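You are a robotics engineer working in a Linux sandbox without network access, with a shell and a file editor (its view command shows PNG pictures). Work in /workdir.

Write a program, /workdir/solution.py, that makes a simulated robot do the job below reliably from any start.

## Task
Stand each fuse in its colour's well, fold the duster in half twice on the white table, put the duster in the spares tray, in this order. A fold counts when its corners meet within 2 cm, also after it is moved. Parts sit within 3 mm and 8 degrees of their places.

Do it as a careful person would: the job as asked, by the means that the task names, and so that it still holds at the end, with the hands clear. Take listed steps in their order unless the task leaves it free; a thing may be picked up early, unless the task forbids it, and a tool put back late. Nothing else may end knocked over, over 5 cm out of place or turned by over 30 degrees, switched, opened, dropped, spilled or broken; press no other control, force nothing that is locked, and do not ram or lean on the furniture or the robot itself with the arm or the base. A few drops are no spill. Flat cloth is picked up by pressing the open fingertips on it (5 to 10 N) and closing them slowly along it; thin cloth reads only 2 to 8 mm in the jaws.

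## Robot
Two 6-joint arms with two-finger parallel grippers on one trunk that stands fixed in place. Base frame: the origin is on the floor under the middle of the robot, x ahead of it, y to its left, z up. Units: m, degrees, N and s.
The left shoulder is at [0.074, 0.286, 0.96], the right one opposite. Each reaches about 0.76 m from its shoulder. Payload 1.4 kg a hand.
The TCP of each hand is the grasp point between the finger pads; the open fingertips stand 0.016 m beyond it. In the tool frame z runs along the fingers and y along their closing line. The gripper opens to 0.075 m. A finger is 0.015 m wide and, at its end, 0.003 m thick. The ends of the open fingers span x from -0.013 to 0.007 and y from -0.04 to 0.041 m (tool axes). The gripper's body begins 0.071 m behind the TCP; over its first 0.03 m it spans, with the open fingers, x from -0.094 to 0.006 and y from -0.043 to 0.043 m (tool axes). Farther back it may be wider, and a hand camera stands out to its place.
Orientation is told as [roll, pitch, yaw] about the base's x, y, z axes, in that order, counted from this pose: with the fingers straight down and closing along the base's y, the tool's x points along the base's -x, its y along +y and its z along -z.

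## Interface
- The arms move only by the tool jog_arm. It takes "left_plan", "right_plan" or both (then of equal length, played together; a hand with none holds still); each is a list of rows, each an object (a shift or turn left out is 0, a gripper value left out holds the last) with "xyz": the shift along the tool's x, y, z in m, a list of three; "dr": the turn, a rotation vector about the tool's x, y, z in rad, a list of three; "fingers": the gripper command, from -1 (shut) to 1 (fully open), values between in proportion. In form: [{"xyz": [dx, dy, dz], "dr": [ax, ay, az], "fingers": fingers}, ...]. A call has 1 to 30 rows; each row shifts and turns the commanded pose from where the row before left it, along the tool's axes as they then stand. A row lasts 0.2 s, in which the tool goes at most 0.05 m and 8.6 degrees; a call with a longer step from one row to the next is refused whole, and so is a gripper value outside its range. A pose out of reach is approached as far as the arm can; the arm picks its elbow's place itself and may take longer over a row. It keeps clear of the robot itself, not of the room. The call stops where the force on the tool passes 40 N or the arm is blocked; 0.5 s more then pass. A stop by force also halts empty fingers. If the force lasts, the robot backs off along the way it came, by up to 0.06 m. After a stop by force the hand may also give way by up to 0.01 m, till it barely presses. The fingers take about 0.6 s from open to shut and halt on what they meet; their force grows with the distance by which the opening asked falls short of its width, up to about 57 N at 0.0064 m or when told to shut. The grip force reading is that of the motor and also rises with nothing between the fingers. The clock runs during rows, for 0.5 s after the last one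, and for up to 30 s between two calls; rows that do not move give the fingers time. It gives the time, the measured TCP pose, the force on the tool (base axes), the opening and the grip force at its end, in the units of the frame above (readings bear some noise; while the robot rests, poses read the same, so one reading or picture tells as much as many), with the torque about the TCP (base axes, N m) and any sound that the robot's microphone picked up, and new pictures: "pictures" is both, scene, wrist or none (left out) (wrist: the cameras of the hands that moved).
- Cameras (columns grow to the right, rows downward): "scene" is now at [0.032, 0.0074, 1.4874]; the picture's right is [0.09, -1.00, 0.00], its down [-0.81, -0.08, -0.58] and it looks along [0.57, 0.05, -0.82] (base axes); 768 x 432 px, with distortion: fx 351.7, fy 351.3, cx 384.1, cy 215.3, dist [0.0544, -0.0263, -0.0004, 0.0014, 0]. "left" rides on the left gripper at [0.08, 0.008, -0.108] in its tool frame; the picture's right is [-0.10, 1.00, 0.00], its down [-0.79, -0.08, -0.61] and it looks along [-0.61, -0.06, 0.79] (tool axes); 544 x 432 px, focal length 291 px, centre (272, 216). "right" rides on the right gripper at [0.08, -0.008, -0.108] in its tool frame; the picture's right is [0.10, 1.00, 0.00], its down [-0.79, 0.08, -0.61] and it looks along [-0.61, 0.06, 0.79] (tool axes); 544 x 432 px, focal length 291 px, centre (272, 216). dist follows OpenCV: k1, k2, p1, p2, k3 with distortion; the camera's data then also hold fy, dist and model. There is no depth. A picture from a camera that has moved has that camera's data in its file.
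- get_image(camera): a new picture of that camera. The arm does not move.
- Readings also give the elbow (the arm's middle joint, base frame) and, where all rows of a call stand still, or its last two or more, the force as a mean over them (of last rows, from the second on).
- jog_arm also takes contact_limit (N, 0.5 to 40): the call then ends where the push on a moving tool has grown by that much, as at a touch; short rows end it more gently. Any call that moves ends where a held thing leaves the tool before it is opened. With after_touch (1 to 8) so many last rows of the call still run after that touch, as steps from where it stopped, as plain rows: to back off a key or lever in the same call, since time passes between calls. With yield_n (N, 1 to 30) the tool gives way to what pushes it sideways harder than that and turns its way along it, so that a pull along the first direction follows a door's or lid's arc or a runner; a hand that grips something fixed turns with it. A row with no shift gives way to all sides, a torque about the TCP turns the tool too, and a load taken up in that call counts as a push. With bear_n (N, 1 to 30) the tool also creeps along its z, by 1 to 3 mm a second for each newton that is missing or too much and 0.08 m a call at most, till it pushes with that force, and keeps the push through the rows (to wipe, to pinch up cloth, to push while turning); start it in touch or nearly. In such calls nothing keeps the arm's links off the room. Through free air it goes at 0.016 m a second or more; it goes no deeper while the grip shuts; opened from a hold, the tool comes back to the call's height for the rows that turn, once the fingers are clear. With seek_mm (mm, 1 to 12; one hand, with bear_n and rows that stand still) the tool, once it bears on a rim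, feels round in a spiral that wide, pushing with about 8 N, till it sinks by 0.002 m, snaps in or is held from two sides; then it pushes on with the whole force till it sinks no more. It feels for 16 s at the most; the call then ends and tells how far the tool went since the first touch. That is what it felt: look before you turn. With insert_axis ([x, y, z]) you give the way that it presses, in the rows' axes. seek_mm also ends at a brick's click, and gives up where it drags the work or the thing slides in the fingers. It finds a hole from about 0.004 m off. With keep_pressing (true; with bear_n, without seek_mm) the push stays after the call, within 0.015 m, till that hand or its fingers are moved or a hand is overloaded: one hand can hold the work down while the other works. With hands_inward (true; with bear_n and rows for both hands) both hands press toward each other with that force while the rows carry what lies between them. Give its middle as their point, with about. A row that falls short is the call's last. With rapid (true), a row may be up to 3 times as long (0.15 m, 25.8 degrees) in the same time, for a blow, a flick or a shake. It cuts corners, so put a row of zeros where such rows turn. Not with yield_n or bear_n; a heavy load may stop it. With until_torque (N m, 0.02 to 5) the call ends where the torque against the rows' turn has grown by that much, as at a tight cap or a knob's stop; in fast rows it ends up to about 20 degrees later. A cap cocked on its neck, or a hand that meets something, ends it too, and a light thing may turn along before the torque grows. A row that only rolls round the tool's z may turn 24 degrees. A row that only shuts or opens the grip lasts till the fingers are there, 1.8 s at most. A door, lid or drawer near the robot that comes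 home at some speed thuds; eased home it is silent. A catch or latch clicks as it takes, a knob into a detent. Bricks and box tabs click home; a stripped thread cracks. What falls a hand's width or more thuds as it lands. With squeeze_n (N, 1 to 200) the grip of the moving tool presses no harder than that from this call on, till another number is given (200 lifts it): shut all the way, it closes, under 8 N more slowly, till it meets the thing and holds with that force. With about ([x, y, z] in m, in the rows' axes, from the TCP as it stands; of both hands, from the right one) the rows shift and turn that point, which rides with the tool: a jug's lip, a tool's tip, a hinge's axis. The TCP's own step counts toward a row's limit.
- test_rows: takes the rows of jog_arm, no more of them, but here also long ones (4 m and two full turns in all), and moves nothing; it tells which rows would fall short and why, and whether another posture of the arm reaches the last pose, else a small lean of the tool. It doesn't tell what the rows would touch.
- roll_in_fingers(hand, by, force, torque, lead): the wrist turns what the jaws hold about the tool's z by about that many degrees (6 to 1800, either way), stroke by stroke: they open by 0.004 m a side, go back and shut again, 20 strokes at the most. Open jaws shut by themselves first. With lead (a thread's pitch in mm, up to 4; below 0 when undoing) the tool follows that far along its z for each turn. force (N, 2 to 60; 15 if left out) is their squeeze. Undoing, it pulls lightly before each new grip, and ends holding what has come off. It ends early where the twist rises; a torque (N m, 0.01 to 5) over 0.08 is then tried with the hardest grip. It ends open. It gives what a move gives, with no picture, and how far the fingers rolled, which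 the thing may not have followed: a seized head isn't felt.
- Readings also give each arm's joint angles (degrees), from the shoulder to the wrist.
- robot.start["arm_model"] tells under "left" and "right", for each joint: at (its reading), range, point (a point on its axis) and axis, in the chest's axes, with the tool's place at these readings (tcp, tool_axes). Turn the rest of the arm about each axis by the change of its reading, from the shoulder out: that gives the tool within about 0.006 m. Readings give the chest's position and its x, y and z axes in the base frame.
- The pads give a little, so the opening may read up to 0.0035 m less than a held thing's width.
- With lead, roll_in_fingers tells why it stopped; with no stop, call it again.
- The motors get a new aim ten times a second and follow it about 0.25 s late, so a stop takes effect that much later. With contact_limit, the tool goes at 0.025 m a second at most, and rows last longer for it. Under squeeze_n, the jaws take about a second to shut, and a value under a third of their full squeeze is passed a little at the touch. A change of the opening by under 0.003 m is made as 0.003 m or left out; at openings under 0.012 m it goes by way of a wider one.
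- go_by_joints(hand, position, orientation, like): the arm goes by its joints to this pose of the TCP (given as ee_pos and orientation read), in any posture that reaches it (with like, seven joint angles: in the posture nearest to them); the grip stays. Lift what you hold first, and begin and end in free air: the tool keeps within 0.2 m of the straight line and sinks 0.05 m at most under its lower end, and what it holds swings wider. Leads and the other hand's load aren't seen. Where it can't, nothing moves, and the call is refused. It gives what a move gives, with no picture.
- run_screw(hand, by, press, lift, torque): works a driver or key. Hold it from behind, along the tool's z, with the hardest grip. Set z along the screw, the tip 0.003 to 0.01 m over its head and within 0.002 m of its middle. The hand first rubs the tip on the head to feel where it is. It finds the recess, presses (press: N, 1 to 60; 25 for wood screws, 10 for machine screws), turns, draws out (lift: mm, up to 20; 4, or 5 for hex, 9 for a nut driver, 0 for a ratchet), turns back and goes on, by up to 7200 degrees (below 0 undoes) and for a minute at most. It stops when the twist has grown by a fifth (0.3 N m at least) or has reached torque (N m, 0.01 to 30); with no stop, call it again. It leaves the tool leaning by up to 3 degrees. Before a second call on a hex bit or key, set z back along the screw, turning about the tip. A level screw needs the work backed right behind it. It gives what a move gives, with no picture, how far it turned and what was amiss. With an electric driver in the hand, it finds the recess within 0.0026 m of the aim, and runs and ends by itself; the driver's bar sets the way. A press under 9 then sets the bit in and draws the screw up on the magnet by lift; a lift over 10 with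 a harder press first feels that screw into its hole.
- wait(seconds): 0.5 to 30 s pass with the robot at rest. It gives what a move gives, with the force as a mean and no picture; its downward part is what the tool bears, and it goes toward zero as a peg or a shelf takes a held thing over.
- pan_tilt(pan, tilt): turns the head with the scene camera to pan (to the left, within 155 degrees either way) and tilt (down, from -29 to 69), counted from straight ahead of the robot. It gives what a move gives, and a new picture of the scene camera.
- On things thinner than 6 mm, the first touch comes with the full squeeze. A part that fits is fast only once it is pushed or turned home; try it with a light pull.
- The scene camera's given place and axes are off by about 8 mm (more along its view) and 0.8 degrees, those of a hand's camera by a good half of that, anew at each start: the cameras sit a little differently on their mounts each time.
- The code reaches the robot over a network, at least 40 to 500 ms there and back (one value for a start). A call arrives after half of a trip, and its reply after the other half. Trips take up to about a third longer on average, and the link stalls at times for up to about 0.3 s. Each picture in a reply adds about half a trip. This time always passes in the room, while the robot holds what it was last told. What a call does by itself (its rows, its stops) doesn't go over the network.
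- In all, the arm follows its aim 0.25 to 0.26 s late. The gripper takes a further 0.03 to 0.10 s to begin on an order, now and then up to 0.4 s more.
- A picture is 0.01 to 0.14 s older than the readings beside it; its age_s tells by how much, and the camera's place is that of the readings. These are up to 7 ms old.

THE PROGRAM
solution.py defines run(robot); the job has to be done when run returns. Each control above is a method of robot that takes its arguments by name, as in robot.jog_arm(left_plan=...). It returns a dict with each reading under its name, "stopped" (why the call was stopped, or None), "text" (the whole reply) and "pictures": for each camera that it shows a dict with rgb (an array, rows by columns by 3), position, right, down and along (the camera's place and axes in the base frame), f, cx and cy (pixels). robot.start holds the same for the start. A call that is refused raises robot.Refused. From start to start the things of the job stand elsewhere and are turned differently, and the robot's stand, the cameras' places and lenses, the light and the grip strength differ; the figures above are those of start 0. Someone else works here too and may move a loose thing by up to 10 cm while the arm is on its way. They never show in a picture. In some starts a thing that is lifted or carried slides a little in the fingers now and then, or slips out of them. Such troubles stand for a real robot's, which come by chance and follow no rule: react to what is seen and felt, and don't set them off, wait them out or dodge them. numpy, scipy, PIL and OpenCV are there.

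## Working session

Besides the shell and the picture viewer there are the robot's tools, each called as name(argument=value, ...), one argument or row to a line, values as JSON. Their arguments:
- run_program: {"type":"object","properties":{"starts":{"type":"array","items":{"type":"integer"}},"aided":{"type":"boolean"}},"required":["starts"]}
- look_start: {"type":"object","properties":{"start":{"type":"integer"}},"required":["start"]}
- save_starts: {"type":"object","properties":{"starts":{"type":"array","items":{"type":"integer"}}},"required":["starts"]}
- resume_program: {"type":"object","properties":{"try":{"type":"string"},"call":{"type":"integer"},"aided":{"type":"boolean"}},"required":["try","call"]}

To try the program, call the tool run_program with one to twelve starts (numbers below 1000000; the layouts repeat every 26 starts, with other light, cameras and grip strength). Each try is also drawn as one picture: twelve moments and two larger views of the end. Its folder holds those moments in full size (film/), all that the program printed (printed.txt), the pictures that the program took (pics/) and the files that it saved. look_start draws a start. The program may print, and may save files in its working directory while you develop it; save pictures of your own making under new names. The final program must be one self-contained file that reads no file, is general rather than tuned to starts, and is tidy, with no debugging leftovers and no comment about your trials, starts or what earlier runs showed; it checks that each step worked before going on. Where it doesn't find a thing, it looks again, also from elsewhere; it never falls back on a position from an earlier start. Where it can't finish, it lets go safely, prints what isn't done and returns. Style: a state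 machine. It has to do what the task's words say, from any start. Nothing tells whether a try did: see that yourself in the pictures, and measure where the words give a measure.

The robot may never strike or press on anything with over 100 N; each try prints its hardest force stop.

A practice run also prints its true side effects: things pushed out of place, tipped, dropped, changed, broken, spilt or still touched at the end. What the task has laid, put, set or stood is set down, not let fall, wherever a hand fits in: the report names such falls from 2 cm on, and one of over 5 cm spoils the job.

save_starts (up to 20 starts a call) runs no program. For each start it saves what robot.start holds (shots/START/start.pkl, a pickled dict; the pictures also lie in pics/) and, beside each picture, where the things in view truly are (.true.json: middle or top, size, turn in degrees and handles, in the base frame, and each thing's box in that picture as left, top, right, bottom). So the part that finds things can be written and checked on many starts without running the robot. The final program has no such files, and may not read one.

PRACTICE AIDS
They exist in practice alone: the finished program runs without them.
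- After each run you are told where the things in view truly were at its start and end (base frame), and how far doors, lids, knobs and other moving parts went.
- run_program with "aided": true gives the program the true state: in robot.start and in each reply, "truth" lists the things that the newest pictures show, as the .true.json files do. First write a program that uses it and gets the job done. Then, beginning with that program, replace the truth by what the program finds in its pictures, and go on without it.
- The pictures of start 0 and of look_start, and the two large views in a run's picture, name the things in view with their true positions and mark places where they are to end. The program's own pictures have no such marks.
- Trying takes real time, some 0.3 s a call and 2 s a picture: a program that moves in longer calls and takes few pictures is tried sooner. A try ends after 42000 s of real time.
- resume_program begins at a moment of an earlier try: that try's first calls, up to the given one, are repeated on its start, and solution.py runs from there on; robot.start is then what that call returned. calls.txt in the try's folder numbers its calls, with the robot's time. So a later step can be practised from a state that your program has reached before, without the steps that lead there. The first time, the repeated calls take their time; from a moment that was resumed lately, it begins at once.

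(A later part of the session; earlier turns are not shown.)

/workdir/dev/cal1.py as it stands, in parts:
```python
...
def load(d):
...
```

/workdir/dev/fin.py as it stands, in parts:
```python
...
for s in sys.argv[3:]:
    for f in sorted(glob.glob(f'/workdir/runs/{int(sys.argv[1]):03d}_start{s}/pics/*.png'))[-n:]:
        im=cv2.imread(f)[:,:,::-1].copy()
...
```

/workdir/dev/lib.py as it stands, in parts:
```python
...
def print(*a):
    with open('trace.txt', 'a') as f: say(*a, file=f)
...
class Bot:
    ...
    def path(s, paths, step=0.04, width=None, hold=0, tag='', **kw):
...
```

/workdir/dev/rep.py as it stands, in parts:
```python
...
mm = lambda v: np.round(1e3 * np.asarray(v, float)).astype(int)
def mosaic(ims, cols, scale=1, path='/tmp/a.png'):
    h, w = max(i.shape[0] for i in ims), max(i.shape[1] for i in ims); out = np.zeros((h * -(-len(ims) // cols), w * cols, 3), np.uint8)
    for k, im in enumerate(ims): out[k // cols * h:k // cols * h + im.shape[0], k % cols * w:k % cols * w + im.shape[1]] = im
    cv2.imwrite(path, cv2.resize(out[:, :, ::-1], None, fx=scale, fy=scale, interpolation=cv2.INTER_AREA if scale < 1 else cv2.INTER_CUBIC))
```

run_program(
  starts=[1544,1545,1546,1547,1548,1549,1550,1551,1552,1553,1554,1555],
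)

```text
start 1544: the program ran to its end; ended at 658 s after 316 calls; force stops 0; side effects: none; picture: runs/131_start1544/film.png
truly, at the start (base frame, m): green spare fuse middle [0.333, -0.297, 0.769], turned -60.0 degrees; red spare fuse middle [0.296, -0.118, 0.769], turned -77.0 degrees; blue spare fuse middle [0.362, -0.415, 0.769], turned -109.0 degrees; yellow spare fuse middle [0.31, -0.249, 0.769], turned -71.0 degrees; white spare fuse middle [0.34, -0.364, 0.769], turned -54.0 degrees; duster middle [0.413, 0.233, 0.762], its own corners [[0.342, 0.309, 0.741], [0.342, 0.179, 0.768], [0.41, 0.129, 0.741], [0.502, 0.366, 0.741]], 29% lying open; white table top [0.501, 0.037, 0.74], turned -75.0 degrees; spares tray top [0.577, -0.254, 0.744], turned -75.0 degrees; spares tray middle [0.547, -0.262, 0.755], turned -75.0 degrees
truly, at the end (base frame, m): green spare fuse middle [0.397, -0.197, 0.773], turned -30.0 degrees; red spare fuse middle [0.41, -0.246, 0.773], turned -77.0 degrees; blue spare fuse middle [0.425, -0.296, 0.773], turned -79.0 degrees; yellow spare fuse middle [0.438, -0.345, 0.773], turned -68.0 degrees; white spare fuse middle [0.451, -0.394, 0.773], turned -54.0 degrees; duster middle [0.578, -0.269, 0.748], its own corners [[0.492, -0.18, 0.746], [0.488, -0.188, 0.747], [0.487, -0.184, 0.749], [0.486, -0.185, 0.745]], 26% lying open; white table top [0.501, 0.037, 0.74], turned -75.0 degrees; spares tray top [0.577, -0.254, 0.744], turned -75.0 degrees; spares tray middle [0.547, -0.262, 0.755], turned -75.0 degrees
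The job is done.

start 1545: the program ran to its end; ended at 611 s after 282 calls; force stops 0; side effects: none; picture: runs/131_start1545/film.png
truly, at the start (base frame, m): green spare fuse middle [0.34, -0.308, 0.769], turned -90.0 degrees; red spare fuse middle [0.375, -0.114, 0.769], turned -90.0 degrees; blue spare fuse middle [0.396, -0.472, 0.769], turned -76.0 degrees; yellow spare fuse middle [0.33, -0.229, 0.769], turned -88.0 degrees; white spare fuse middle [0.348, -0.383, 0.769], turned -77.0 degrees; duster middle [0.446, 0.207, 0.762], its own corners [[0.376, 0.285, 0.741], [0.373, 0.155, 0.768], [0.44, 0.104, 0.741], [0.538, 0.338, 0.741]], 29% lying open; white table top [0.529, 0.009, 0.74], turned -76.0 degrees; spares tray top [0.597, -0.283, 0.744], turned -76.0 degrees; spares tray middle [0.567, -0.291, 0.755], turned -76.0 degrees
truly, at the end (base frame, m): green spare fuse middle [0.419, -0.223, 0.773], turned -90.0 degrees; red spare fuse middle [0.432, -0.272, 0.773], turned -89.0 degrees; blue spare fuse middle [0.444, -0.322, 0.773], turned -75.0 degrees; yellow spare fuse middle [0.457, -0.372, 0.773], turned -90.0 degrees; white spare fuse middle [0.469, -0.422, 0.773], turned -77.0 degrees; duster middle [0.591, -0.296, 0.749], its own corners [[0.519, -0.198, 0.747], [0.52, -0.195, 0.748], [0.518, -0.199, 0.751], [0.517, -0.198, 0.745]], 25% lying open; white table top [0.529, 0.009, 0.74], turned -76.0 degrees; spares tray top [0.597, -0.284, 0.744], turned -76.0 degrees; spares tray middle [0.567, -0.291, 0.755], turned -76.0 degrees
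The job is done.

start 1546: the program ran to its end; ended at 480 s after 271 calls; force stops 0; side effects: none; picture: runs/131_start1546/film.png
truly, at the start (base frame, m): green spare fuse middle [0.278, -0.248, 0.769], turned -93.0 degrees; red spare fuse middle [0.289, -0.133, 0.769], turned -97.0 degrees; blue spare fuse middle [0.327, -0.425, 0.769], turned -71.0 degrees; yellow spare fuse middle [0.294, -0.201, 0.769], turned -89.0 degrees; white spare fuse middle [0.289, -0.311, 0.769], turned -88.0 degrees; duster middle [0.431, 0.251, 0.762], its own corners [[0.367, 0.334, 0.741], [0.355, 0.205, 0.768], [0.417, 0.148, 0.741], [0.533, 0.374, 0.741]], 29% lying open; white table top [0.499, 0.047, 0.74], turned -80.0 degrees; spares tray top [0.545, -0.249, 0.744], turned -80.0 degrees; spares tray middle [0.514, -0.254, 0.755], turned -80.0 degrees
truly, at the end (base frame, m): green spare fuse middle [0.372, -0.174, 0.773], turned -133.0 degrees; red spare fuse middle [0.38, -0.226, 0.773], turned -127.0 degrees; blue spare fuse middle [0.389, -0.275, 0.773], turned -70.0 degrees; yellow spare fuse middle [0.397, -0.327, 0.773], turned -109.0 degrees; white spare fuse middle [0.406, -0.377, 0.773], turned -117.0 degrees; duster middle [0.536, -0.245, 0.749], its own corners [[0.438, -0.174, 0.746], [0.433, -0.176, 0.746], [0.432, -0.177, 0.749], [0.437, -0.175, 0.745]], 26% lying open; white table top [0.499, 0.047, 0.74], turned -80.0 degrees; spares tray top [0.545, -0.249, 0.744], turned -80.0 degrees; spares tray middle [0.514, -0.254, 0.755], turned -80.0 degrees
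The job is done.

start 1547: the program ran to its end; ended at 553 s after 292 calls; force stops 0; side effects: none; picture: runs/131_start1547/film.png
truly, at the start (base frame, m): green spare fuse middle [0.347, -0.313, 0.769], turned -78.0 degrees; red spare fuse middle [0.381, -0.116, 0.769], turned -55.0 degrees; blue spare fuse middle [0.384, -0.422, 0.769], turned -68.0 degrees; yellow spare fuse middle [0.3, -0.123, 0.769], turned -52.0 degrees; white spare fuse middle [0.33, -0.269, 0.769], turned -44.0 degrees; duster middle [0.439, 0.206, 0.762], its own corners [[0.367, 0.283, 0.741], [0.368, 0.153, 0.768], [0.435, 0.103, 0.741], [0.528, 0.339, 0.741]], 29% lying open; white table top [0.527, 0.011, 0.74], turned -75.0 degrees; spares tray top [0.603, -0.28, 0.744], turned -75.0 degrees; spares tray middle [0.573, -0.288, 0.755], turned -75.0 degrees
truly, at the end (base frame, m): green spare fuse middle [0.423, -0.222, 0.773], turned -38.0 degrees; red spare fuse middle [0.436, -0.272, 0.773], turned -45.0 degrees; blue spare fuse middle [0.45, -0.321, 0.773], turned -68.0 degrees; yellow spare fuse middle [0.463, -0.372, 0.773], turned -42.0 degrees; white spare fuse middle [0.477, -0.42, 0.773], turned -44.0 degrees; duster middle [0.599, -0.291, 0.749], its own corners [[0.531, -0.189, 0.747], [0.532, -0.191, 0.748], [0.526, -0.194, 0.752], [0.527, -0.189, 0.745]], 26% lying open; white table top [0.527, 0.011, 0.74], turned -75.0 degrees; spares tray top [0.603, -0.28, 0.744], turned -75.0 degrees; spares tray middle [0.573, -0.288, 0.755], turned -75.0 degrees
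The job is done.

start 1548: the program ran to its end; ended at 523 s after 267 calls; force stops 0; side effects: none; picture: runs/131_start1548/film.png
truly, at the start (base frame, m): green spare fuse middle [0.334, -0.312, 0.769], turned -83.0 degrees; red spare fuse middle [0.346, -0.11, 0.769], turned -68.0 degrees; blue spare fuse middle [0.347, -0.473, 0.769], turned -62.0 degrees; yellow spare fuse middle [0.302, -0.183, 0.769], turned -58.0 degrees; white spare fuse middle [0.328, -0.248, 0.769], turned -64.0 degrees; duster middle [0.449, 0.201, 0.762], its own corners [[0.383, 0.283, 0.741], [0.373, 0.154, 0.768], [0.437, 0.098, 0.741], [0.548, 0.327, 0.741]], 29% lying open; white table top [0.521, -0.001, 0.74], turned -79.0 degrees; spares tray top [0.574, -0.296, 0.744], turned -79.0 degrees; spares tray middle [0.543, -0.302, 0.755], turned -79.0 degrees
truly, at the end (base frame, m): green spare fuse middle [0.399, -0.225, 0.773], turned -84.0 degrees; red spare fuse middle [0.408, -0.275, 0.773], turned -67.0 degrees; blue spare fuse middle [0.418, -0.326, 0.773], turned -62.0 degrees; yellow spare fuse middle [0.427, -0.376, 0.773], turned -58.0 degrees; white spare fuse middle [0.437, -0.427, 0.773], turned -64.0 degrees; duster middle [0.573, -0.312, 0.748], its own corners [[0.483, -0.228, 0.747], [0.48, -0.229, 0.748], [0.478, -0.231, 0.753], [0.484, -0.23, 0.745]], 26% lying open; white table top [0.521, -0.001, 0.74], turned -79.0 degrees; spares tray top [0.574, -0.296, 0.744], turned -79.0 degrees; spares tray middle [0.543, -0.302, 0.755], turned -79.0 degrees
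The job is done.

start 1549: the program ran to its end; ended at 526 s after 287 calls; force stops 0; side effects: none; picture: runs/131_start1549/film.png
truly, at the start (base frame, m): green spare fuse middle [0.32, -0.288, 0.769], turned -56.0 degrees; red spare fuse middle [0.3, -0.082, 0.769], turned -102.0 degrees; blue spare fuse middle [0.361, -0.422, 0.769], turned -104.0 degrees; yellow spare fuse middle [0.318, -0.231, 0.769], turned -62.0 degrees; white spare fuse middle [0.347, -0.367, 0.769], turned -88.0 degrees; duster middle [0.415, 0.23, 0.762], its own corners [[0.344, 0.307, 0.741], [0.344, 0.177, 0.768], [0.411, 0.127, 0.741], [0.504, 0.363, 0.741]], 29% lying open; white table top [0.503, 0.034, 0.74], turned -75.0 degrees; spares tray top [0.578, -0.256, 0.744], turned -75.0 degrees; spares tray middle [0.548, -0.264, 0.755], turned -75.0 degrees
truly, at the end (base frame, m): green spare fuse middle [0.399, -0.199, 0.773], turned -55.0 degrees; red spare fuse middle [0.412, -0.248, 0.773], turned -102.0 degrees; blue spare fuse middle [0.425, -0.298, 0.773], turned -105.0 degrees; yellow spare fuse middle [0.44, -0.347, 0.773], turned -61.0 degrees; white spare fuse middle [0.452, -0.397, 0.773], turned -88.0 degrees; duster middle [0.577, -0.269, 0.748], its own corners [[0.489, -0.183, 0.746], [0.491, -0.177, 0.748], [0.49, -0.183, 0.75], [0.488, -0.188, 0.745]], 25% lying open; white table top [0.503, 0.034, 0.74], turned -75.0 degrees; spares tray top [0.578, -0.256, 0.744], turned -75.0 degrees; spares tray middle [0.548, -0.264, 0.755], turned -75.0 degrees
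The job is done.

start 1550: the program ran to its end; ended at 546 s after 278 calls; force stops 0; side effects: none; picture: runs/131_start1550/film.png
truly, at the start (base frame, m): green spare fuse middle [0.306, -0.284, 0.769], turned -70.0 degrees; red spare fuse middle [0.279, -0.124, 0.769], turned -102.0 degrees; blue spare fuse middle [0.499, -0.452, 0.769], turned -71.0 degrees; yellow spare fuse middle [0.332, -0.216, 0.769], turned -81.0 degrees; white spare fuse middle [0.342, -0.345, 0.769], turned -86.0 degrees; duster middle [0.42, 0.24, 0.762], its own corners [[0.349, 0.317, 0.741], [0.347, 0.187, 0.768], [0.414, 0.136, 0.741], [0.51, 0.371, 0.741]], 29% lying open; white table top [0.505, 0.043, 0.74], turned -75.0 degrees; spares tray top [0.576, -0.249, 0.744], turned -75.0 degrees; spares tray middle [0.546, -0.257, 0.755], turned -75.0 degrees
truly, at the end (base frame, m): green spare fuse middle [0.397, -0.189, 0.773], turned -70.0 degrees; red spare fuse middle [0.41, -0.239, 0.773], turned -141.0 degrees; blue spare fuse middle [0.423, -0.289, 0.773], turned -70.0 degrees; yellow spare fuse middle [0.437, -0.339, 0.773], turned -82.0 degrees; white spare fuse middle [0.448, -0.388, 0.773], turned -86.0 degrees; duster middle [0.571, -0.265, 0.75], its own corners [[0.483, -0.188, 0.746], [0.474, -0.183, 0.745], [0.473, -0.189, 0.749], [0.48, -0.191, 0.745]], 26% lying open; white table top [0.505, 0.043, 0.74], turned -75.0 degrees; spares tray top [0.576, -0.249, 0.744], turned -75.0 degrees; spares tray middle [0.546, -0.257, 0.755], turned -75.0 degrees
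The job is done.

start 1551: the program ran to its end; ended at 594 s after 316 calls; force stops 0; side effects: none; picture: runs/131_start1551/film.png
truly, at the start (base frame, m): green spare fuse middle [0.344, -0.306, 0.769], turned -85.0 degrees; red spare fuse middle [0.368, -0.11, 0.769], turned -98.0 degrees; blue spare fuse middle [0.382, -0.433, 0.769], turned -71.0 degrees; yellow spare fuse middle [0.324, -0.259, 0.769], turned -60.0 degrees; white spare fuse middle [0.365, -0.375, 0.769], turned -80.0 degrees; duster middle [0.441, 0.207, 0.762], its own corners [[0.371, 0.285, 0.741], [0.369, 0.155, 0.768], [0.436, 0.104, 0.741], [0.532, 0.338, 0.741]], 29% lying open; white table top [0.526, 0.01, 0.74], turned -76.0 degrees; spares tray top [0.597, -0.282, 0.744], turned -76.0 degrees; spares tray middle [0.567, -0.29, 0.755], turned -76.0 degrees
truly, at the end (base frame, m): green spare fuse middle [0.419, -0.222, 0.773], turned -55.0 degrees; red spare fuse middle [0.431, -0.271, 0.773], turned -98.0 degrees; blue spare fuse middle [0.443, -0.321, 0.773], turned -71.0 degrees; yellow spare fuse middle [0.456, -0.371, 0.773], turned -65.0 degrees; white spare fuse middle [0.469, -0.42, 0.773], turned -80.0 degrees; duster middle [0.593, -0.294, 0.749], its own corners [[0.545, -0.205, 0.747], [0.513, -0.204, 0.747], [0.512, -0.206, 0.752], [0.512, -0.202, 0.745]], 25% lying open; white table top [0.526, 0.01, 0.74], turned -76.0 degrees; spares tray top [0.597, -0.282, 0.744], turned -76.0 degrees; spares tray middle [0.567, -0.29, 0.755], turned -76.0 degrees
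The job is done.

start 1552: the program ran to its end; ended at 637 s after 286 calls; force stops 0; side effects: none; picture: runs/131_start1552/film.png
truly, at the start (base frame, m): green spare fuse middle [0.299, -0.283, 0.769], turned -80.0 degrees; red spare fuse middle [0.252, -0.119, 0.769], turned -88.0 degrees; blue spare fuse middle [0.326, -0.393, 0.769], turned -78.0 degrees; yellow spare fuse middle [0.278, -0.201, 0.769], turned -99.0 degrees; white spare fuse middle [0.311, -0.342, 0.769], turned -83.0 degrees; duster middle [0.422, 0.238, 0.762], its own corners [[0.356, 0.319, 0.741], [0.347, 0.189, 0.768], [0.411, 0.135, 0.741], [0.52, 0.364, 0.741]], 29% lying open; white table top [0.496, 0.036, 0.74], turned -79.0 degrees; spares tray top [0.551, -0.259, 0.744], turned -79.0 degrees; spares tray middle [0.521, -0.265, 0.755], turned -79.0 degrees
truly, at the end (base frame, m): green spare fuse middle [0.376, -0.19, 0.773], turned -80.0 degrees; red spare fuse middle [0.386, -0.239, 0.773], turned -137.0 degrees; blue spare fuse middle [0.396, -0.289, 0.773], turned -39.0 degrees; yellow spare fuse middle [0.406, -0.341, 0.773], turned -129.0 degrees; white spare fuse middle [0.417, -0.39, 0.773], turned -85.0 degrees; duster middle [0.545, -0.26, 0.75], its own corners [[0.454, -0.183, 0.746], [0.45, -0.18, 0.747], [0.448, -0.183, 0.754], [0.453, -0.187, 0.745]], 26% lying open; white table top [0.496, 0.036, 0.74], turned -79.0 degrees; spares tray top [0.551, -0.259, 0.744], turned -79.0 degrees; spares tray middle [0.521, -0.265, 0.755], turned -79.0 degrees
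The job is done.

start 1553: the program ran to its end; ended at 511 s after 275 calls; force stops 0; side effects: none; picture: runs/131_start1553/film.png
truly, at the start (base frame, m): green spare fuse middle [0.291, -0.306, 0.769], turned -87.0 degrees; red spare fuse middle [0.353, -0.138, 0.769], turned -96.0 degrees; blue spare fuse middle [0.422, -0.507, 0.769], turned -84.0 degrees; yellow spare fuse middle [0.283, -0.181, 0.769], turned -100.0 degrees; white spare fuse middle [0.318, -0.396, 0.769], turned -75.0 degrees; duster middle [0.466, 0.178, 0.762], its own corners [[0.407, 0.265, 0.741], [0.388, 0.136, 0.768], [0.448, 0.077, 0.741], [0.573, 0.297, 0.741]], 29% lying open; white table top [0.525, -0.028, 0.74], turned -83.0 degrees; spares tray top [0.558, -0.326, 0.744], turned -83.0 degrees; spares tray middle [0.527, -0.33, 0.755], turned -83.0 degrees
truly, at the end (base frame, m): green spare fuse middle [0.389, -0.244, 0.773], turned -91.0 degrees; red spare fuse middle [0.394, -0.295, 0.773], turned -92.0 degrees; blue spare fuse middle [0.402, -0.346, 0.773], turned -84.0 degrees; yellow spare fuse middle [0.407, -0.397, 0.773], turned -100.0 degrees; white spare fuse middle [0.413, -0.448, 0.773], turned -74.0 degrees; duster middle [0.553, -0.334, 0.749], its own corners [[0.479, -0.234, 0.747], [0.485, -0.231, 0.747], [0.482, -0.234, 0.749], [0.477, -0.232, 0.745]], 25% lying open; white table top [0.525, -0.028, 0.74], turned -83.0 degrees; spares tray top [0.558, -0.326, 0.744], turned -83.0 degrees; spares tray middle [0.527, -0.33, 0.755], turned -83.0 degrees
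The job is done.

start 1554: the program ran to its end; ended at 552 s after 271 calls; force stops 0; side effects: none; picture: runs/131_start1554/film.png
truly, at the start (base frame, m): green spare fuse middle [0.308, -0.295, 0.769], turned -72.0 degrees; red spare fuse middle [0.418, -0.094, 0.769], turned -107.0 degrees; blue spare fuse middle [0.345, -0.399, 0.769], turned -73.0 degrees; yellow spare fuse middle [0.317, -0.187, 0.769], turned -72.0 degrees; white spare fuse middle [0.325, -0.34, 0.769], turned -91.0 degrees; duster middle [0.437, 0.219, 0.762], its own corners [[0.37, 0.3, 0.741], [0.363, 0.17, 0.768], [0.428, 0.116, 0.741], [0.533, 0.347, 0.741]], 29% lying open; white table top [0.515, 0.019, 0.74], turned -78.0 degrees; spares tray top [0.575, -0.275, 0.744], turned -78.0 degrees; spares tray middle [0.545, -0.281, 0.755], turned -78.0 degrees
truly, at the end (base frame, m): green spare fuse middle [0.399, -0.208, 0.773], turned -71.0 degrees; red spare fuse middle [0.41, -0.259, 0.773], turned -108.0 degrees; blue spare fuse middle [0.42, -0.309, 0.773], turned -73.0 degrees; yellow spare fuse middle [0.432, -0.359, 0.773], turned -72.0 degrees; white spare fuse middle [0.442, -0.408, 0.773], turned -50.0 degrees; duster middle [0.575, -0.289, 0.749], its own corners [[0.484, -0.209, 0.746], [0.486, -0.206, 0.747], [0.485, -0.208, 0.755], [0.482, -0.211, 0.745]], 25% lying open; white table top [0.515, 0.019, 0.74], turned -78.0 degrees; spares tray top [0.575, -0.275, 0.744], turned -78.0 degrees; spares tray middle [0.545, -0.281, 0.755], turned -78.0 degrees
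The job is done.

start 1555: the program ran to its end; ended at 492 s after 264 calls; force stops 0; side effects: none; picture: runs/131_start1555/film.png
truly, at the start (base frame, m): green spare fuse middle [0.276, -0.317, 0.769], turned -78.0 degrees; red spare fuse middle [0.29, -0.129, 0.769], turned -100.0 degrees; blue spare fuse middle [0.366, -0.521, 0.769], turned -104.0 degrees; yellow spare fuse middle [0.236, -0.159, 0.769], turned -85.0 degrees; white spare fuse middle [0.257, -0.412, 0.769], turned -71.0 degrees; duster middle [0.447, 0.17, 0.762], its own corners [[0.39, 0.258, 0.741], [0.367, 0.13, 0.768], [0.424, 0.069, 0.741], [0.558, 0.285, 0.741]], 29% lying open; white table top [0.497, -0.039, 0.74], turned -85.0 degrees; spares tray top [0.519, -0.338, 0.744], turned -85.0 degrees; spares tray middle [0.488, -0.341, 0.755], turned -85.0 degrees
truly, at the end (base frame, m): green spare fuse middle [0.353, -0.249, 0.773], turned -129.0 degrees; red spare fuse middle [0.357, -0.301, 0.773], turned -130.0 degrees; blue spare fuse middle [0.362, -0.352, 0.773], turned -105.0 degrees; yellow spare fuse middle [0.365, -0.402, 0.773], turned -155.0 degrees; white spare fuse middle [0.37, -0.454, 0.773], turned -132.0 degrees; duster middle [0.515, -0.342, 0.749], its own corners [[0.419, -0.265, 0.747], [0.422, -0.266, 0.748], [0.42, -0.271, 0.752], [0.418, -0.264, 0.745]], 26% lying open; white table top [0.497, -0.039, 0.74], turned -85.0 degrees; spares tray top [0.519, -0.338, 0.744], turned -85.0 degrees; spares tray middle [0.488, -0.341, 0.755], turned -85.0 degrees
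The job is done.
```

```bash
cd /workdir; cat dev/sv.py; ls runs/131_start1551/pics | wc -l; ls runs/131_start1551/pics | grep png | tail -60 | tr '\n' ' '
```

```text
"""sv.py RUN START [cams] : scene pictures (top views) and hand pictures from the cloth part on"""
exec(open('/workdir/dev/rep.py').read())
T=Try(sys.argv[1],int(sys.argv[2])); a,b=(int(x) for x in sys.argv[3:5]); ims=[]
for n in sorted(T.log):
    p=T.log[n][2].get('pictures')
    if p and a<=n<=b:
        c=list(p)[0]
        if len(sys.argv)>5 and c[0] not in sys.argv[5]: continue
        v=T.view(n); im=np.ascontiguousarray(v.sample(Plan([0.48,0.18,0.74],0.27,0.00125).points).astype(np.uint8) if c=='scene' else v.rgb)
        cv2.putText(im,f'{n}{c[0]}',(5,25),0,0.9,(0,0,255),2); ims.append(im)
mosaic(ims,5,0.55)
152
036_left.png 038_scene.png 040_right.png 047_right.png 057_scene.png 059_right.png 068_right.png 081_scene.png 083_right.png 090_right.png 104_scene.png 106_right.png 114_right.png 116_right.png 130_scene.png 132_right.png 138_right.png 148_scene.png 149_scene.png 151_left.png 152_right.png 165_scene.png 170_scene.png 172_left.png 173_right.png 188_scene.png 191_left.png 192_right.png 196_left.png 197_scene.png 202_scene.png 205_left.png 206_right.png 210_left.png 211_scene.png 216_scene.png 219_left.png 220_right.png 224_left.png 225_scene.png 230_scene.png 233_left.png 234_right.png 236_left.png 237_right.png 241_left.png 242_scene.png 247_scene.png 249_left.png 250_right.png 271_left.png 272_right.png 282_right.png 297_scene.png 299_right.png 301_left.png 320_scene.png 328_right.png 345_scene.png 351_scene.png 
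```

View /workdir/runs/131_start1551/film.png

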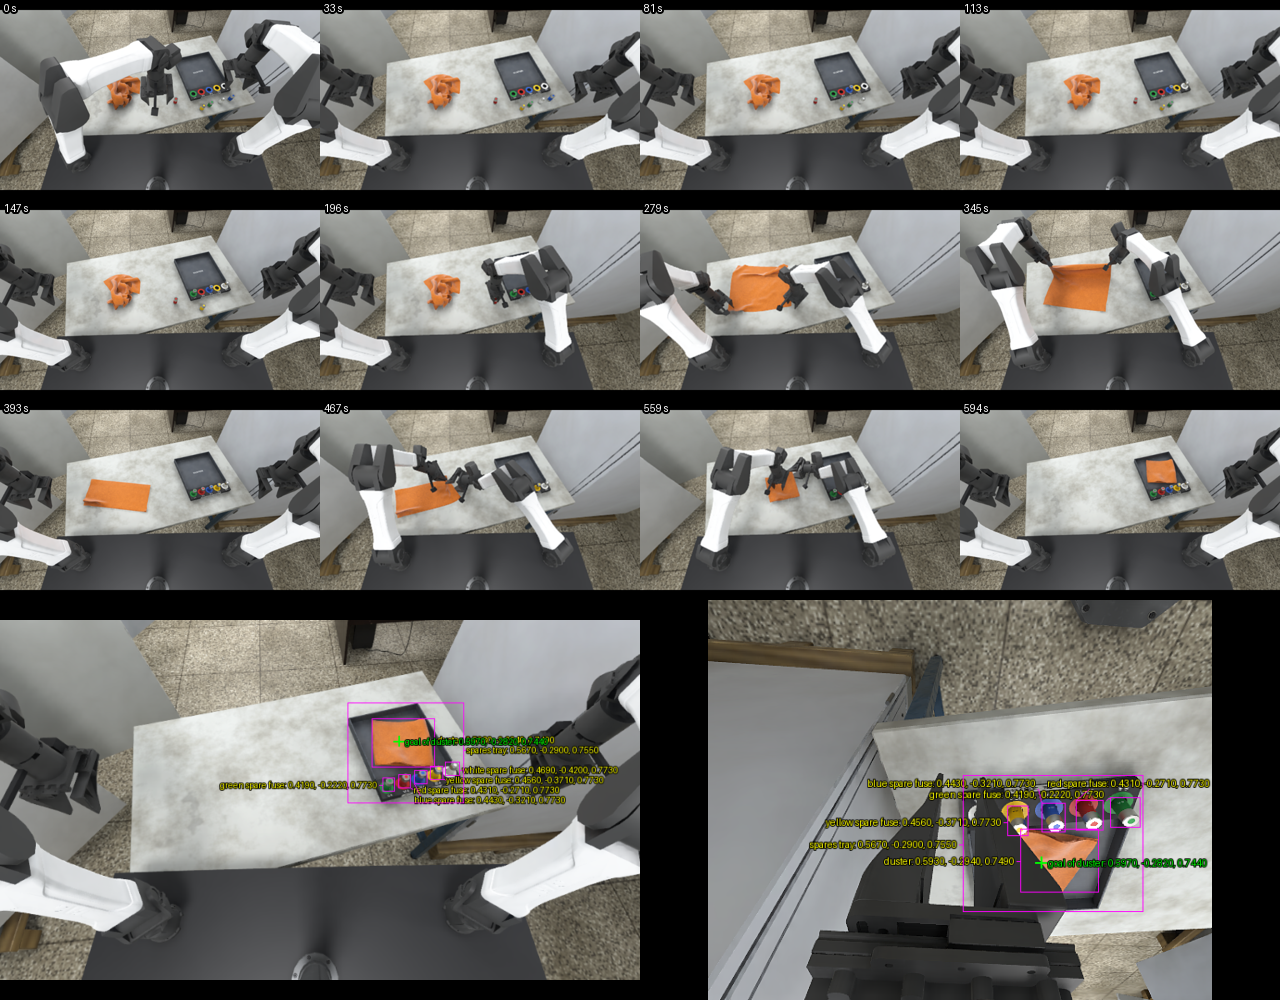

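```bash
cd /workdir && cat dev/rep.py | head -80; cat > dev/fv.py <<'E'
"""fv.py RUN START a b [cams]: mosaic of a final run's pictures"""
import sys,glob,cv2,numpy as np,json,os
d=glob.glob(f'/workdir/runs/{sys.argv[1]}_start{sys.argv[2]}')[0]; a,b=int(sys.argv[3]),int(sys.argv[4]); ims=[]
for f in sorted(glob.glob(d+'/pics/*.png')):
    n,c=os.path.basename(f)[:-4].split('_')
    if not a<=int(n)<=b or (len(sys.argv)>5 and c[0] not in sys.argv[5]): continue
    im=cv2.imread(f)
    if c=='scene': im=cv2.resize(im[110:290,180:407],(544,432),interpolation=cv2.INTER_CUBIC)
    cv2.putText(im,n+c[0],(5,25),0,0.9,(0,0,255),2); ims.append(cv2.resize(im,None,fx=0.6,fy=0.6,interpolation=cv2.INTER_AREA))
k=4
while len(ims)%k: ims.append(0*ims[0])
cv2.imwrite('/tmp/a.png',np.vstack([np.hstack(ims[i:i+k]) for i in range(0,len(ims),k)]))
E
python dev/fv.py 131 1551 170 271 sl
```

```text
"""Offline access to a try: T = Try(run, start); T.view(n), T.corners(n), T.tips(hand, n), T.job(state)"""
import glob, re, pickle, sys, os
src = ''.join(open(f).read() for f in sorted(glob.glob('/workdir/src/[a-y]_*.py'))) + open('/workdir/dev/wrap.py').read()
exec(src, globals())
def note(*a): pass
class Try:
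    def __init__(s, run, start):
        s.d = f'/workdir/runs/{int(run):03d}_start{start}'; s.start = start; s.run = run
        s.log = pickle.load(open(s.d + '/log.pkl', 'rb')); s.trace = open(s.d + '/trace.txt').read(); s.lines = s.trace.split('\n')
        s.states = [l.split() for l in open(s.d + '/states.txt')]
        s.rig = Rig.__new__(Rig); s.rig.__dict__.update(_load(s.states[-1][2])[2])
    def job(s, name, k=0):
        j = Job.__new__(Job); j.__dict__.update(_load([r for r in s.states if r[1] == name][k][2])[1]); j.rig = s.rig; return j
    def at(s, n):
        r = {}
        for k in range(max(1, n - 6), n + 1): r.update(s.log.get(k, (0, 0, {}))[2])
        s.rig.reply = r; return s.rig
    def view(s, n):
        (c, p), = s.log[n][2]['pictures'].items()
        v = View({**p, 'rgb': cv2.imread(f'{s.d}/p{n:03d}{c[0]}.png')[:, :, ::-1].copy()}); rig = s.at(n)
        return v.moved(rig.head_errors[:3], rig.head_errors[3:]) if c == 'scene' else rig.models[c].true_view(v, *rig.reading(c))
    def corners(s, n):
        for k in range(n, 0, -1):
            for t in s.log.get(k, (0, 0, {}))[2].get('truth') or []:
                if t['name'] == 'duster': return np.array(t['own_corners'])
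    def pics(s, pattern, cam='', nth=0):
        """Pictures before and after the line."""
        i = [i for i, l in enumerate(s.lines) if re.search(pattern, l)][nth]
        P = [(j, int(m[1])) for j, l in enumerate(s.lines) for m in [re.match(r'\s*#(\d+) pic ' + cam, l)] if m]
        return [n for j, n in P if j < i], [n for j, n in P if j > i]
def tries(*runs):
    for run in runs:
        for d in sorted(glob.glob(f'/workdir/runs/{int(run):03d}_start*'), key=lambda d: int(d.split('start')[-1])):
            if os.path.exists(d + '/log.pkl'): yield Try(run, int(d.split('start')[-1]))
mm = lambda v: np.round(1e3 * np.asarray(v, float)).astype(int)
def mosaic(ims, cols, scale=1, path='/tmp/a.png'):
    h, w = max(i.shape[0] for i in ims), max(i.shape[1] for i in ims); out = np.zeros((h * -(-len(ims) // cols), w * cols, 3), np.uint8)
    for k, im in enumerate(ims): out[k // cols * h:k // cols * h + im.shape[0], k % cols * w:k % cols * w + im.shape[1]] = im
    cv2.imwrite(path, cv2.resize(out[:, :, ::-1], None, fx=scale, fy=scale, interpolation=cv2.INTER_AREA if scale < 1 else cv2.INTER_CUBIC))
```

View /tmp/a.png

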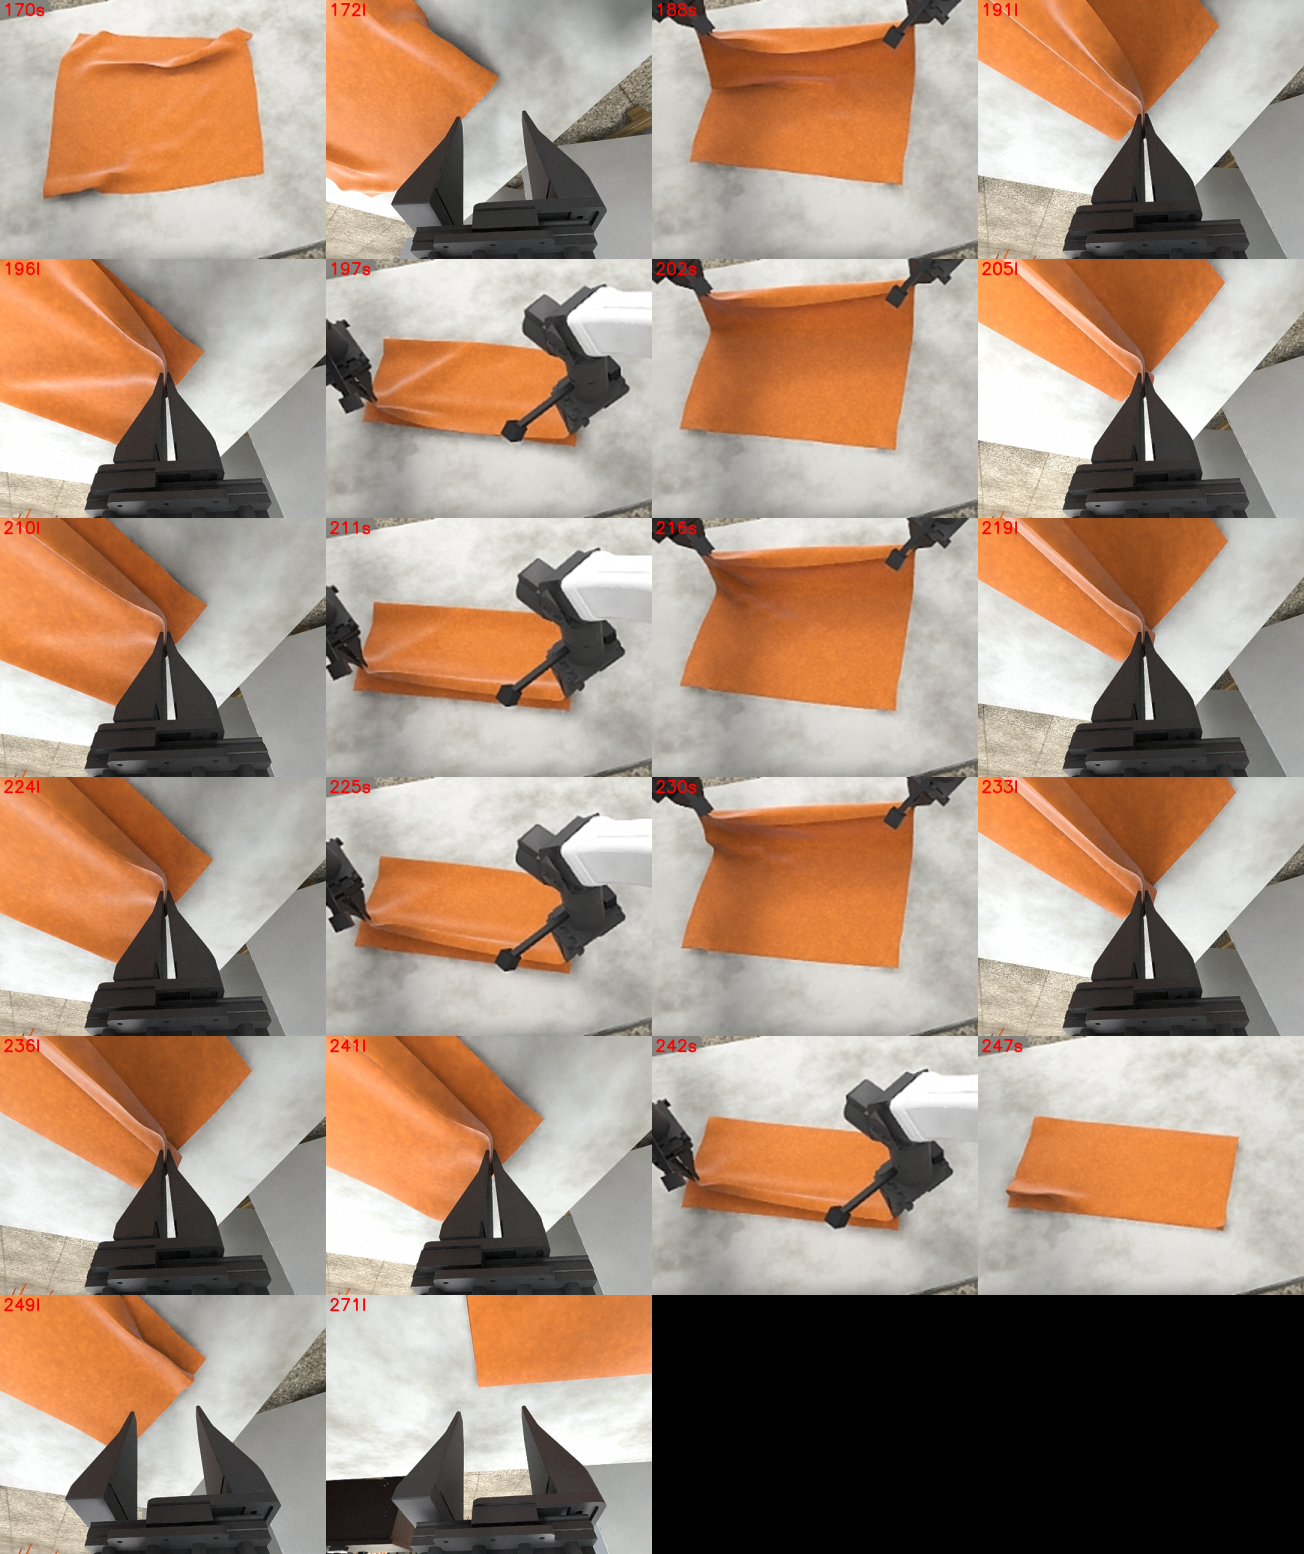

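```bash
cd /workdir; cat dev/f41.py; cat dev/f43.py; python dev/f43.py | head -70
```

```text
"""check_crease: lower length, overhang"""
exec(open('/workdir/dev/rep.py').read())
R=[]
def nums(s): return [float(x) for x in re.findall(r'-?\d+\.?\d*(?:e-?\d+)?',s)]
for T in tries(*sys.argv[1:]):
  idx=[i for i,l in enumerate(T.lines) if l.endswith(' check_crease')]
  for k,i in enumerate(idx):
   try:
    j=T.job('check_crease',k); yaw=j.duster.yaw; n=T.pics(' check_crease$','left',k)[1][0]
    prev=T.lines[max(q for q in range(i) if T.lines[q].endswith(' fold_back')):i]
    cs=[l for l in prev if 'corner left (' in l]; c=np.array(nums(cs[-1])[:3])/1e3
    tips=T.at(n).fingertips('left'); end=Frame(at_level(tips,j.felt['left']+LAYER),yaw); outer=end.point(0.09,-0.03)
    O=Outline(T.view(n),outer,0.16,0.001); far,near=[O.border(outer,yaw+by) for by in (0,180)]; F=Frame(c,yaw)
    loc=lambda p: mm(F.local(p)[0]) if p is not None else 999
    after=T.lines[i+1:]; w=nums([l for l in after if 'crease scene' in l][0])[0]
    nxt=[l for l in after if re.match(r'#\d+ t=',l)]; last=nxt[0].endswith('survey_duster')
    C=T.corners(n); held=[*mm(Frame(C[3],yaw).local(C[0])),mm(C[0][2]-.74)]
    res=[99,99]
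    if last:
        for q,name in enumerate((' place_strip',' take_corners')):
            m=[l for l in nxt if l.endswith(name)]
            if m: E=T.corners(int(nums(m[0])[0])); res[q]=mm(Frame(E[3],heading(E[3]-E[2])-90).local(E[0])[0])
    R.append([int(T.run),T.start,k,mm(j.span),mm(sum(j.refolds)),loc(tips),loc(near),loc(far),mm(w),*held,*res])
   except Exception as e: pass
R=np.array(R); np.save('/tmp/f41.npy',R); np.set_printoptions(linewidth=200,suppress=True,threshold=100000)
print('run start k span add | tips near far scene | held xyz | released slid',len(R)); print(np.percentile(R[R[:,-2]<99],[0,5,25,50,75,95,100],axis=0).round().astype(int))
multi={(r[0],r[1]) for r in R if r[2]>0}
print(np.array([r for r in R if (r[0],r[1]) in multi or 10<abs(r[-1])<99]))
"""drag distance as a measure of the flap"""
exec(open('/workdir/dev/rep.py').read())
F41=np.load('/tmp/f41.npy'); R=[]
def nums(s): return [float(x) for x in re.findall(r'-?\d+\.?\d*(?:e-?\d+)?',s)]
for T in tries(*sys.argv[1:]):
  rows=F41[(F41[:,0]==int(T.run))&(F41[:,1]==T.start)]
  if not len(rows): continue
  try:
    i=[i for i,l in enumerate(T.lines) if l.endswith(' check_crease')][0]; q=max(q for q in range(i) if T.lines[q].endswith(' fold_back')); prev=T.lines[q:i]
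    n=int(nums(prev[0])[0]); laid=nums([l for l in prev if l.startswith('laid')][0]); E=Frame(laid[:3],laid[3]); rig=T.at(n); C=T.corners(n+1); x=[]
    for h,k in (('left',3),('right',2)):
        c=np.array(nums([l for l in prev if f'corner {h} (' in l][-1])[:3])/1e3; t=rig.fingertips(h)
        x+=[mm(E.local(t)[0]),mm(E.local(t)[0]-E.local(c)[0]),mm(t[2]-T.job('fold_back').felt[h])]
    cl=nums(re.findall(r'closed \{left([^\n]*)',"\n".join(T.lines[:q]))[-1])
    r=rows[0]; R.append([int(T.run),T.start,r[3],*x,10*cl[0],r[5],r[7],r[8],r[11],rows[-1][4],rows[-1][5],rows[-1][12]])
  except Exception as e: pass
R=np.array(R).astype(int); np.save('/tmp/f43.npy',R); np.set_printoptions(linewidth=200,suppress=True,precision=2,threshold=100000)
print('run start span | Ls Lc Lz | Rs Rc Rz | read | tips far scene heldz | add tipsEnd released',len(R)); print(np.percentile(R,[0,10,50,90,100],axis=0).round().astype(int))
print(np.corrcoef(R[:,2:].T)[-6:])
print(R[(R[:,14]>=12)|((abs(R[:,16])>21)&(R[:,16]<99))])
run start span | Ls Lc Lz | Rs Rc Rz | read | tips far scene heldz | add tipsEnd released 0Traceback (most recent call last):
  File "/workdir/dev/f43.py", line 18, in <module>
    print('run start span | Ls Lc Lz | Rs Rc Rz | read | tips far scene heldz | add tipsEnd released',len(R)); print(np.percentile(R,[0,10,50,90,100],axis=0).round().astype(int))
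                                                                                                                     ~~~~~~~~~~~~~^^^^^^^^^^^^^^^^^^^^^^^^^^^
    return _quantile_unchecked(
        a, q, axis, out, overwrite_input, method, keepdims, weights)
    return _ureduce(a,
                    func=_quantile_ureduce_func,
    ...<5 lines>...
                    overwrite_input=overwrite_input,
                    method=method)
    r = func(a, **kwargs)
    result = _quantile(arr,
                       quantiles=q,
    ...<2 lines>...
                       out=out,
                       weights=wgt)
    previous = arr[previous_indexes]
               ~~~^^^^^^^^^^^^^^^^^^
IndexError: index -1 is out of bounds for axis 0 with size 0
```

```bash
cd /workdir && python - <<'E'
import numpy as np
F=np.load('/tmp/f41.npy'); print(sorted(set(F[:,0].astype(int).tolist())))
E
RUNS=$(python -c "
import numpy as np
print(*sorted(set(np.load('/tmp/f41.npy')[:,0].astype(int).tolist())))"); python dev/f43.py $RUNS >/dev/null; python - <<'E'
import numpy as np
R=np.load('/tmp/f43.npy'); np.set_printoptions(linewidth=200,threshold=100000)
print('run start span | Ls Lc Lz | Rs Rc Rz | read | tips far scene heldz | add tipsEnd released',len(R))
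R=R[np.argsort(R[:,4])]
print(R[R[:,4]<207][:,[0,1,2,4,7,9,10,11,12,14,15,16]])
print(np.histogram(R[:,4],np.arange(160,260,5)))
E
```

```text
[80, 81, 82, 83, 99, 116, 117, 118, 119, 120, 121, 122, 128]
run start span | Ls Lc Lz | Rs Rc Rz | read | tips far scene heldz | add tipsEnd released 141
[[ 121 1356  337  162  221   19   40  176  185    0   40   13]
 [ 120 1352  338  165  212   19   30  170  172    6   36   36]
 [ 118 1314  347  166  238   23   26  167  185    0   26   -2]
 [ 118 1357  358  166  254   18   27  149  172   18   45   -3]
 [ 117 1338  333  167  226   18   31  165  182    0   31   13]
 [  81 1144  341  170  236   18   27  163  186    0   27   11]
 [ 118 1334  333  171  221   20   30  186  189    6   38   31]
 [  99 1266  347  171  264   19   28  170  184    0   28    8]
 [ 119 1338  331  172  216   16   32  169  184    0   32   12]
 [ 120 1372  337  175  220   17   30  171  185    0   30   15]
 [ 122 1458  338  175  233   18   30  168  186    0   30    9]
 [  99 1263  337  176  244   16   30  182  184    6   37   22]
 [ 120 1362  339  176  231   18   29  172  183    0   29    5]
 [ 116 1285  338  176  235   18   29  169  181    0   29   11]
 [  83 1258  334  177  230   17   31  168  186    0   31   20]
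 [  82 1225  333  177  262   20   30  170  186    0   30   15]
 [ 128 2010  339  178  246   20   29  167  188    0   29   18]
 [  81 1151  342  179  226   18   24  159  184    0   24    8]
 [ 120 1359  337  179  242   16   30  171  186    0   30    6]
 [  81 1161  340  180  230   18   24  159  182    0   24   11]
 [ 122 1456  342  180  218   18   29  166  185    0   29   22]
 [  81 1063  335  180  234   18   28  166  189    0   28   10]
 [ 116 1290  338  181  230   18   30  164  185    0   30   10]
 [ 117 1306  353  181  243   18   25  164  186    0   25   14]
 [  83 1250  337  182  236   19   30  164  184    0   30   10]
 [  83 1249  336  182  228   22   31  170  189    0   31   19]
 [  81 1167  338  182  234   15   27  159  188    0   27   19]
 [ 120 1367  340  183  230   16   30  166  186    0   30    9]
 [  82 1227  358  183  259   29   22  174  176    0   23   -2]
 [  99 1271  335  183  230   18   31  163  174    6   38    8]
 [ 128 2036  336  183  252   20   29  166  171   18   47   47]
 [ 117 1308  341  183  248   18   29  166  186    0   29   23]
 [  80 1095  337  184  243   18   29  173  186    0   29   20]
 [ 128 2000  342  185  260   17   29  164  181    0   29   15]
 [ 120 1354  342  185  224   20   27  163  183    0   27   19]
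 [ 117 1335  338  186  257   18   31  177  184    0   31    1]
 [  99 1270  346  186  261   18   29  165  183    0   29   15]
 [ 118 1311  332  186  229   18   33  166  185    0   33    6]
 [ 121 1383  345  186  249   18   31  175  182    0   31    2]
 [ 120 1287  341  186  223   18   28  165  187    0   28   23]
 [  83 1254  349  188  282   19   25  151  202    0   25   -4]
 [ 119 1319  344  189  260   17   28  177  186    0   28    7]
 [ 116 1286  337  189  248   19   31  183  182    6   36    9]
 [  82 1202  344  189  252   18   25  163  172    0   23  -22]
 [  99 1264  334  190  250   16   30  167  184    0   30    6]
 [ 122 1463  344  190  244   17   29  165  184    0   29   23]
 [  99 1265  350  190  238   27   27  169  185    6   33    2]
 [  81 1170  344  190  237   18   25  159  185    0   25    9]
 [  82 1234  346  191  262   16   23  167  181    0   23    7]
 [ 121 1401  342  192  239   16   33  176  185    0   33   12]
 [  80 1126  345  193  255   18   25  163  184    0   25   23]
 [ 119 1340  337  193  262   16   31  168  184    0   31    6]
 [ 117 1337  342  194  264   17   29  167  185    0   29   15]
 [  81 1061  341  194  272   20   26  179  186    0   26    2]
 [  82 1230  349  194  247   19   24  164  185    0   24   23]
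 [  81 1146  337  195  259   18   28  164  183    0   28   19]
 [ 122 1479  333  195  239   18   31  171  185    0   31    1]
 [ 122 1466  342  197  267   19   29  175  181    0   29   13]
 [ 128 2043  348  198  253   19   28  167  183    0   28   15]
 [ 128 2077  331  198  235   18   34  170  188    0   34   10]
 [  99 1269  331  198  241   18   33  173  186    0   33   -1]
 [  80 1103  341  199  257   19   27  164  188    0   27    9]
 [ 116 1277  334  199  242   16   31  185  192    6   37   -1]
 [ 120 1369  340  200  256   17   28  165  183    0   28   11]
 [ 121 1427  334  200  228   18   37  169  191    0   37   15]
 [ 117 1301  340  202  245   18   29  178  186    0   29    4]
 [ 117 1303  344  203  264   19   29  179  189    0   29    6]
 [ 122 1464  336  205  243   26   30  168  188    0   30    3]
 [ 122 1465  334  206  245   19   32  172  185    0   32   -3]]
(array([ 1,  4,  4, 10, 14, 11, 11,  8,  4,  8,  5,  5,  7,  4, 18, 12,  7,  5,  2]), array([160, 165, 170, 175, 180, 185, 190, 195, 200, 205, 210, 215, 220, 225, 230, 235, 240, 245, 250, 255]))
```

```bash
cd /workdir && cp -r src /tmp/src_131 && cat dev/ed.py dev/w1.py dev/w3.py; cat dev/f27.py dev/f35.py
```

```text
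def sub(path, old, new):
    path = path if '/' in path else __import__('glob').glob(f'/workdir/src/{path}_*.py')[0]
    s = open(path).read(); assert s.count(old) == 1, (path, old[:60], s.count(old)); open(path, 'w').write(s.replace(old, new))
def cut(path, start, end, new):
    """replace from the start text up to (not including) the end text (None: end of file)"""
    path = path if '/' in path else __import__('glob').glob(f'/workdir/src/{path}_*.py')[0]
    s = open(path).read(); assert s.count(start) == 1, (start, s.count(start)); i = s.index(start); j = len(s) if end is None else s.index(end, i + 1)
    open(path, 'w').write(s[:i] + new + s[j:])
def survey_fuses(self): return self.choose_places
Job.survey_fuses = survey_fuses
def pinch_heap(self, old=Job.pinch_heap): return old(self) if self.tries['pick the duster up'] < 3 and not self.tries['make the second fold'] else None
Job.pinch_heap = pinch_heap
def place_strip(self, old=Job.place_strip): return old(self) if self.tries['make the second fold'] < 2 else None
Job.place_strip = place_strip
def place_square(self, old=Job.place_square): return old(self) if self.tries['put the duster in the tray'] < 2 and self.tray.clearance(self.duster.origin) > 0 else None
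Job.place_square = place_square
TABLE = [dict()]
def drop_step(self, old=Job.drop_step): return old(self) if self.folds < 2 else None
Job.drop_step = drop_step
TABLE = [dict(HEAP=0.052, POINT=dict(left=10,right=-45), EDGE_INSET={'left': 0.028, 'right': 0.008}), dict(HEAP=0.052, POINT=dict(left=45,right=-45), EDGE_INSET={'left': 0.024, 'right': 0.008})]
exec(open('/workdir/dev/rep.py').read())
def num(T,pat,k=-1): return [float(x) for x in re.findall(r'-?\d+\.?\d*(?:e-?\d+)?',re.findall(pat+r'([^\n]*)',T.trace)[k])]
rows=[]
for T in tries(*sys.argv[1:]):
  try:
    call=lambda name: int([r for r in T.states if r[1]==name][0][0])
    yaw=T.job('place_square').tray.yaw; c=T.corners(call('take_square')+3); F=Frame(c[3],yaw)
    sp=lambda e: int(round(1e3*max(np.linalg.norm(a-b) for a in e for b in e)))
    g=re.findall(r'closed \{right[^\n]*rel tips([^\n]*)',T.trace[:T.trace.index('fold_over')])[-1]
    rows.append((sp(c),T.start,sp(T.corners(call('place_square'))),sp(T.corners(max(T.log))),*[str(mm([*F.local(c[k]),c[k][2]-c[3][2]]).tolist()).replace(',','') for k in range(3)],'grip',g,'landed',re.findall('landed rel tips([^\n]*)',T.trace)[-1]))
  except Exception as e: print(T.start,repr(e))
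print('slid start landed tray | c0 c1 c2 from c3')
for r in sorted(rows): print(*r)
"""first fold: left corners vs taut span, refolds"""
exec(open('/workdir/dev/rep.py').read())
R=[]
for T in tries(*sys.argv[1:]):
    try:
        if sum(r[1]=='lift_edge' for r in T.states)!=1: continue
        j=T.job('place_strip'); k=[r for r in T.states if r[1]=='place_strip'][0]; E=T.corners(int(k[0])); yaw=heading(E[3]-E[2])-90
        d=[*mm(Frame(E[3],yaw).local(E[0])),mm(E[0][2]-E[3][2])]
        cl=[mm(float(x)) for x in re.findall(r'crease left ([\d.]+)',T.trace)]; cs=[mm(float(x)) for x in re.findall(r'crease scene ([\d.]+)',T.trace)]
        k2=[r for r in T.states if r[1]=='take_corners']
        if k2: Z=T.corners(int(k2[0][0])); e=mm(Frame(Z[3],heading(Z[3]-Z[2])-90).local(Z[0]))
        else: e=[99,99]
        R.append([int(T.run),T.start,mm(j.span),len(j.refolds),mm(sum(j.refolds)),cl[0],cs[0],cl[-1],cs[-1],round(yaw-j.bench.yaw),mm(gap(E[3],E[2])),*d,*e,*mm(Frame(E[2],yaw).local(E[1]))])
    except Exception as e: pass
R=np.array(R); np.save('/tmp/f35.npy',R); np.set_printoptions(linewidth=200,suppress=True)
print('run start span n add cl0 cs0 cl cs yaw g23 | d03 xyz | after slide xy | d12',len(R)); print(np.percentile(R,[0,10,50,90,100],axis=0).round().astype(int))
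print(R[(R[:,11]>21)|((R[:,14]>10)&(R[:,14]<99))|(R[:,0]>=120)])
```

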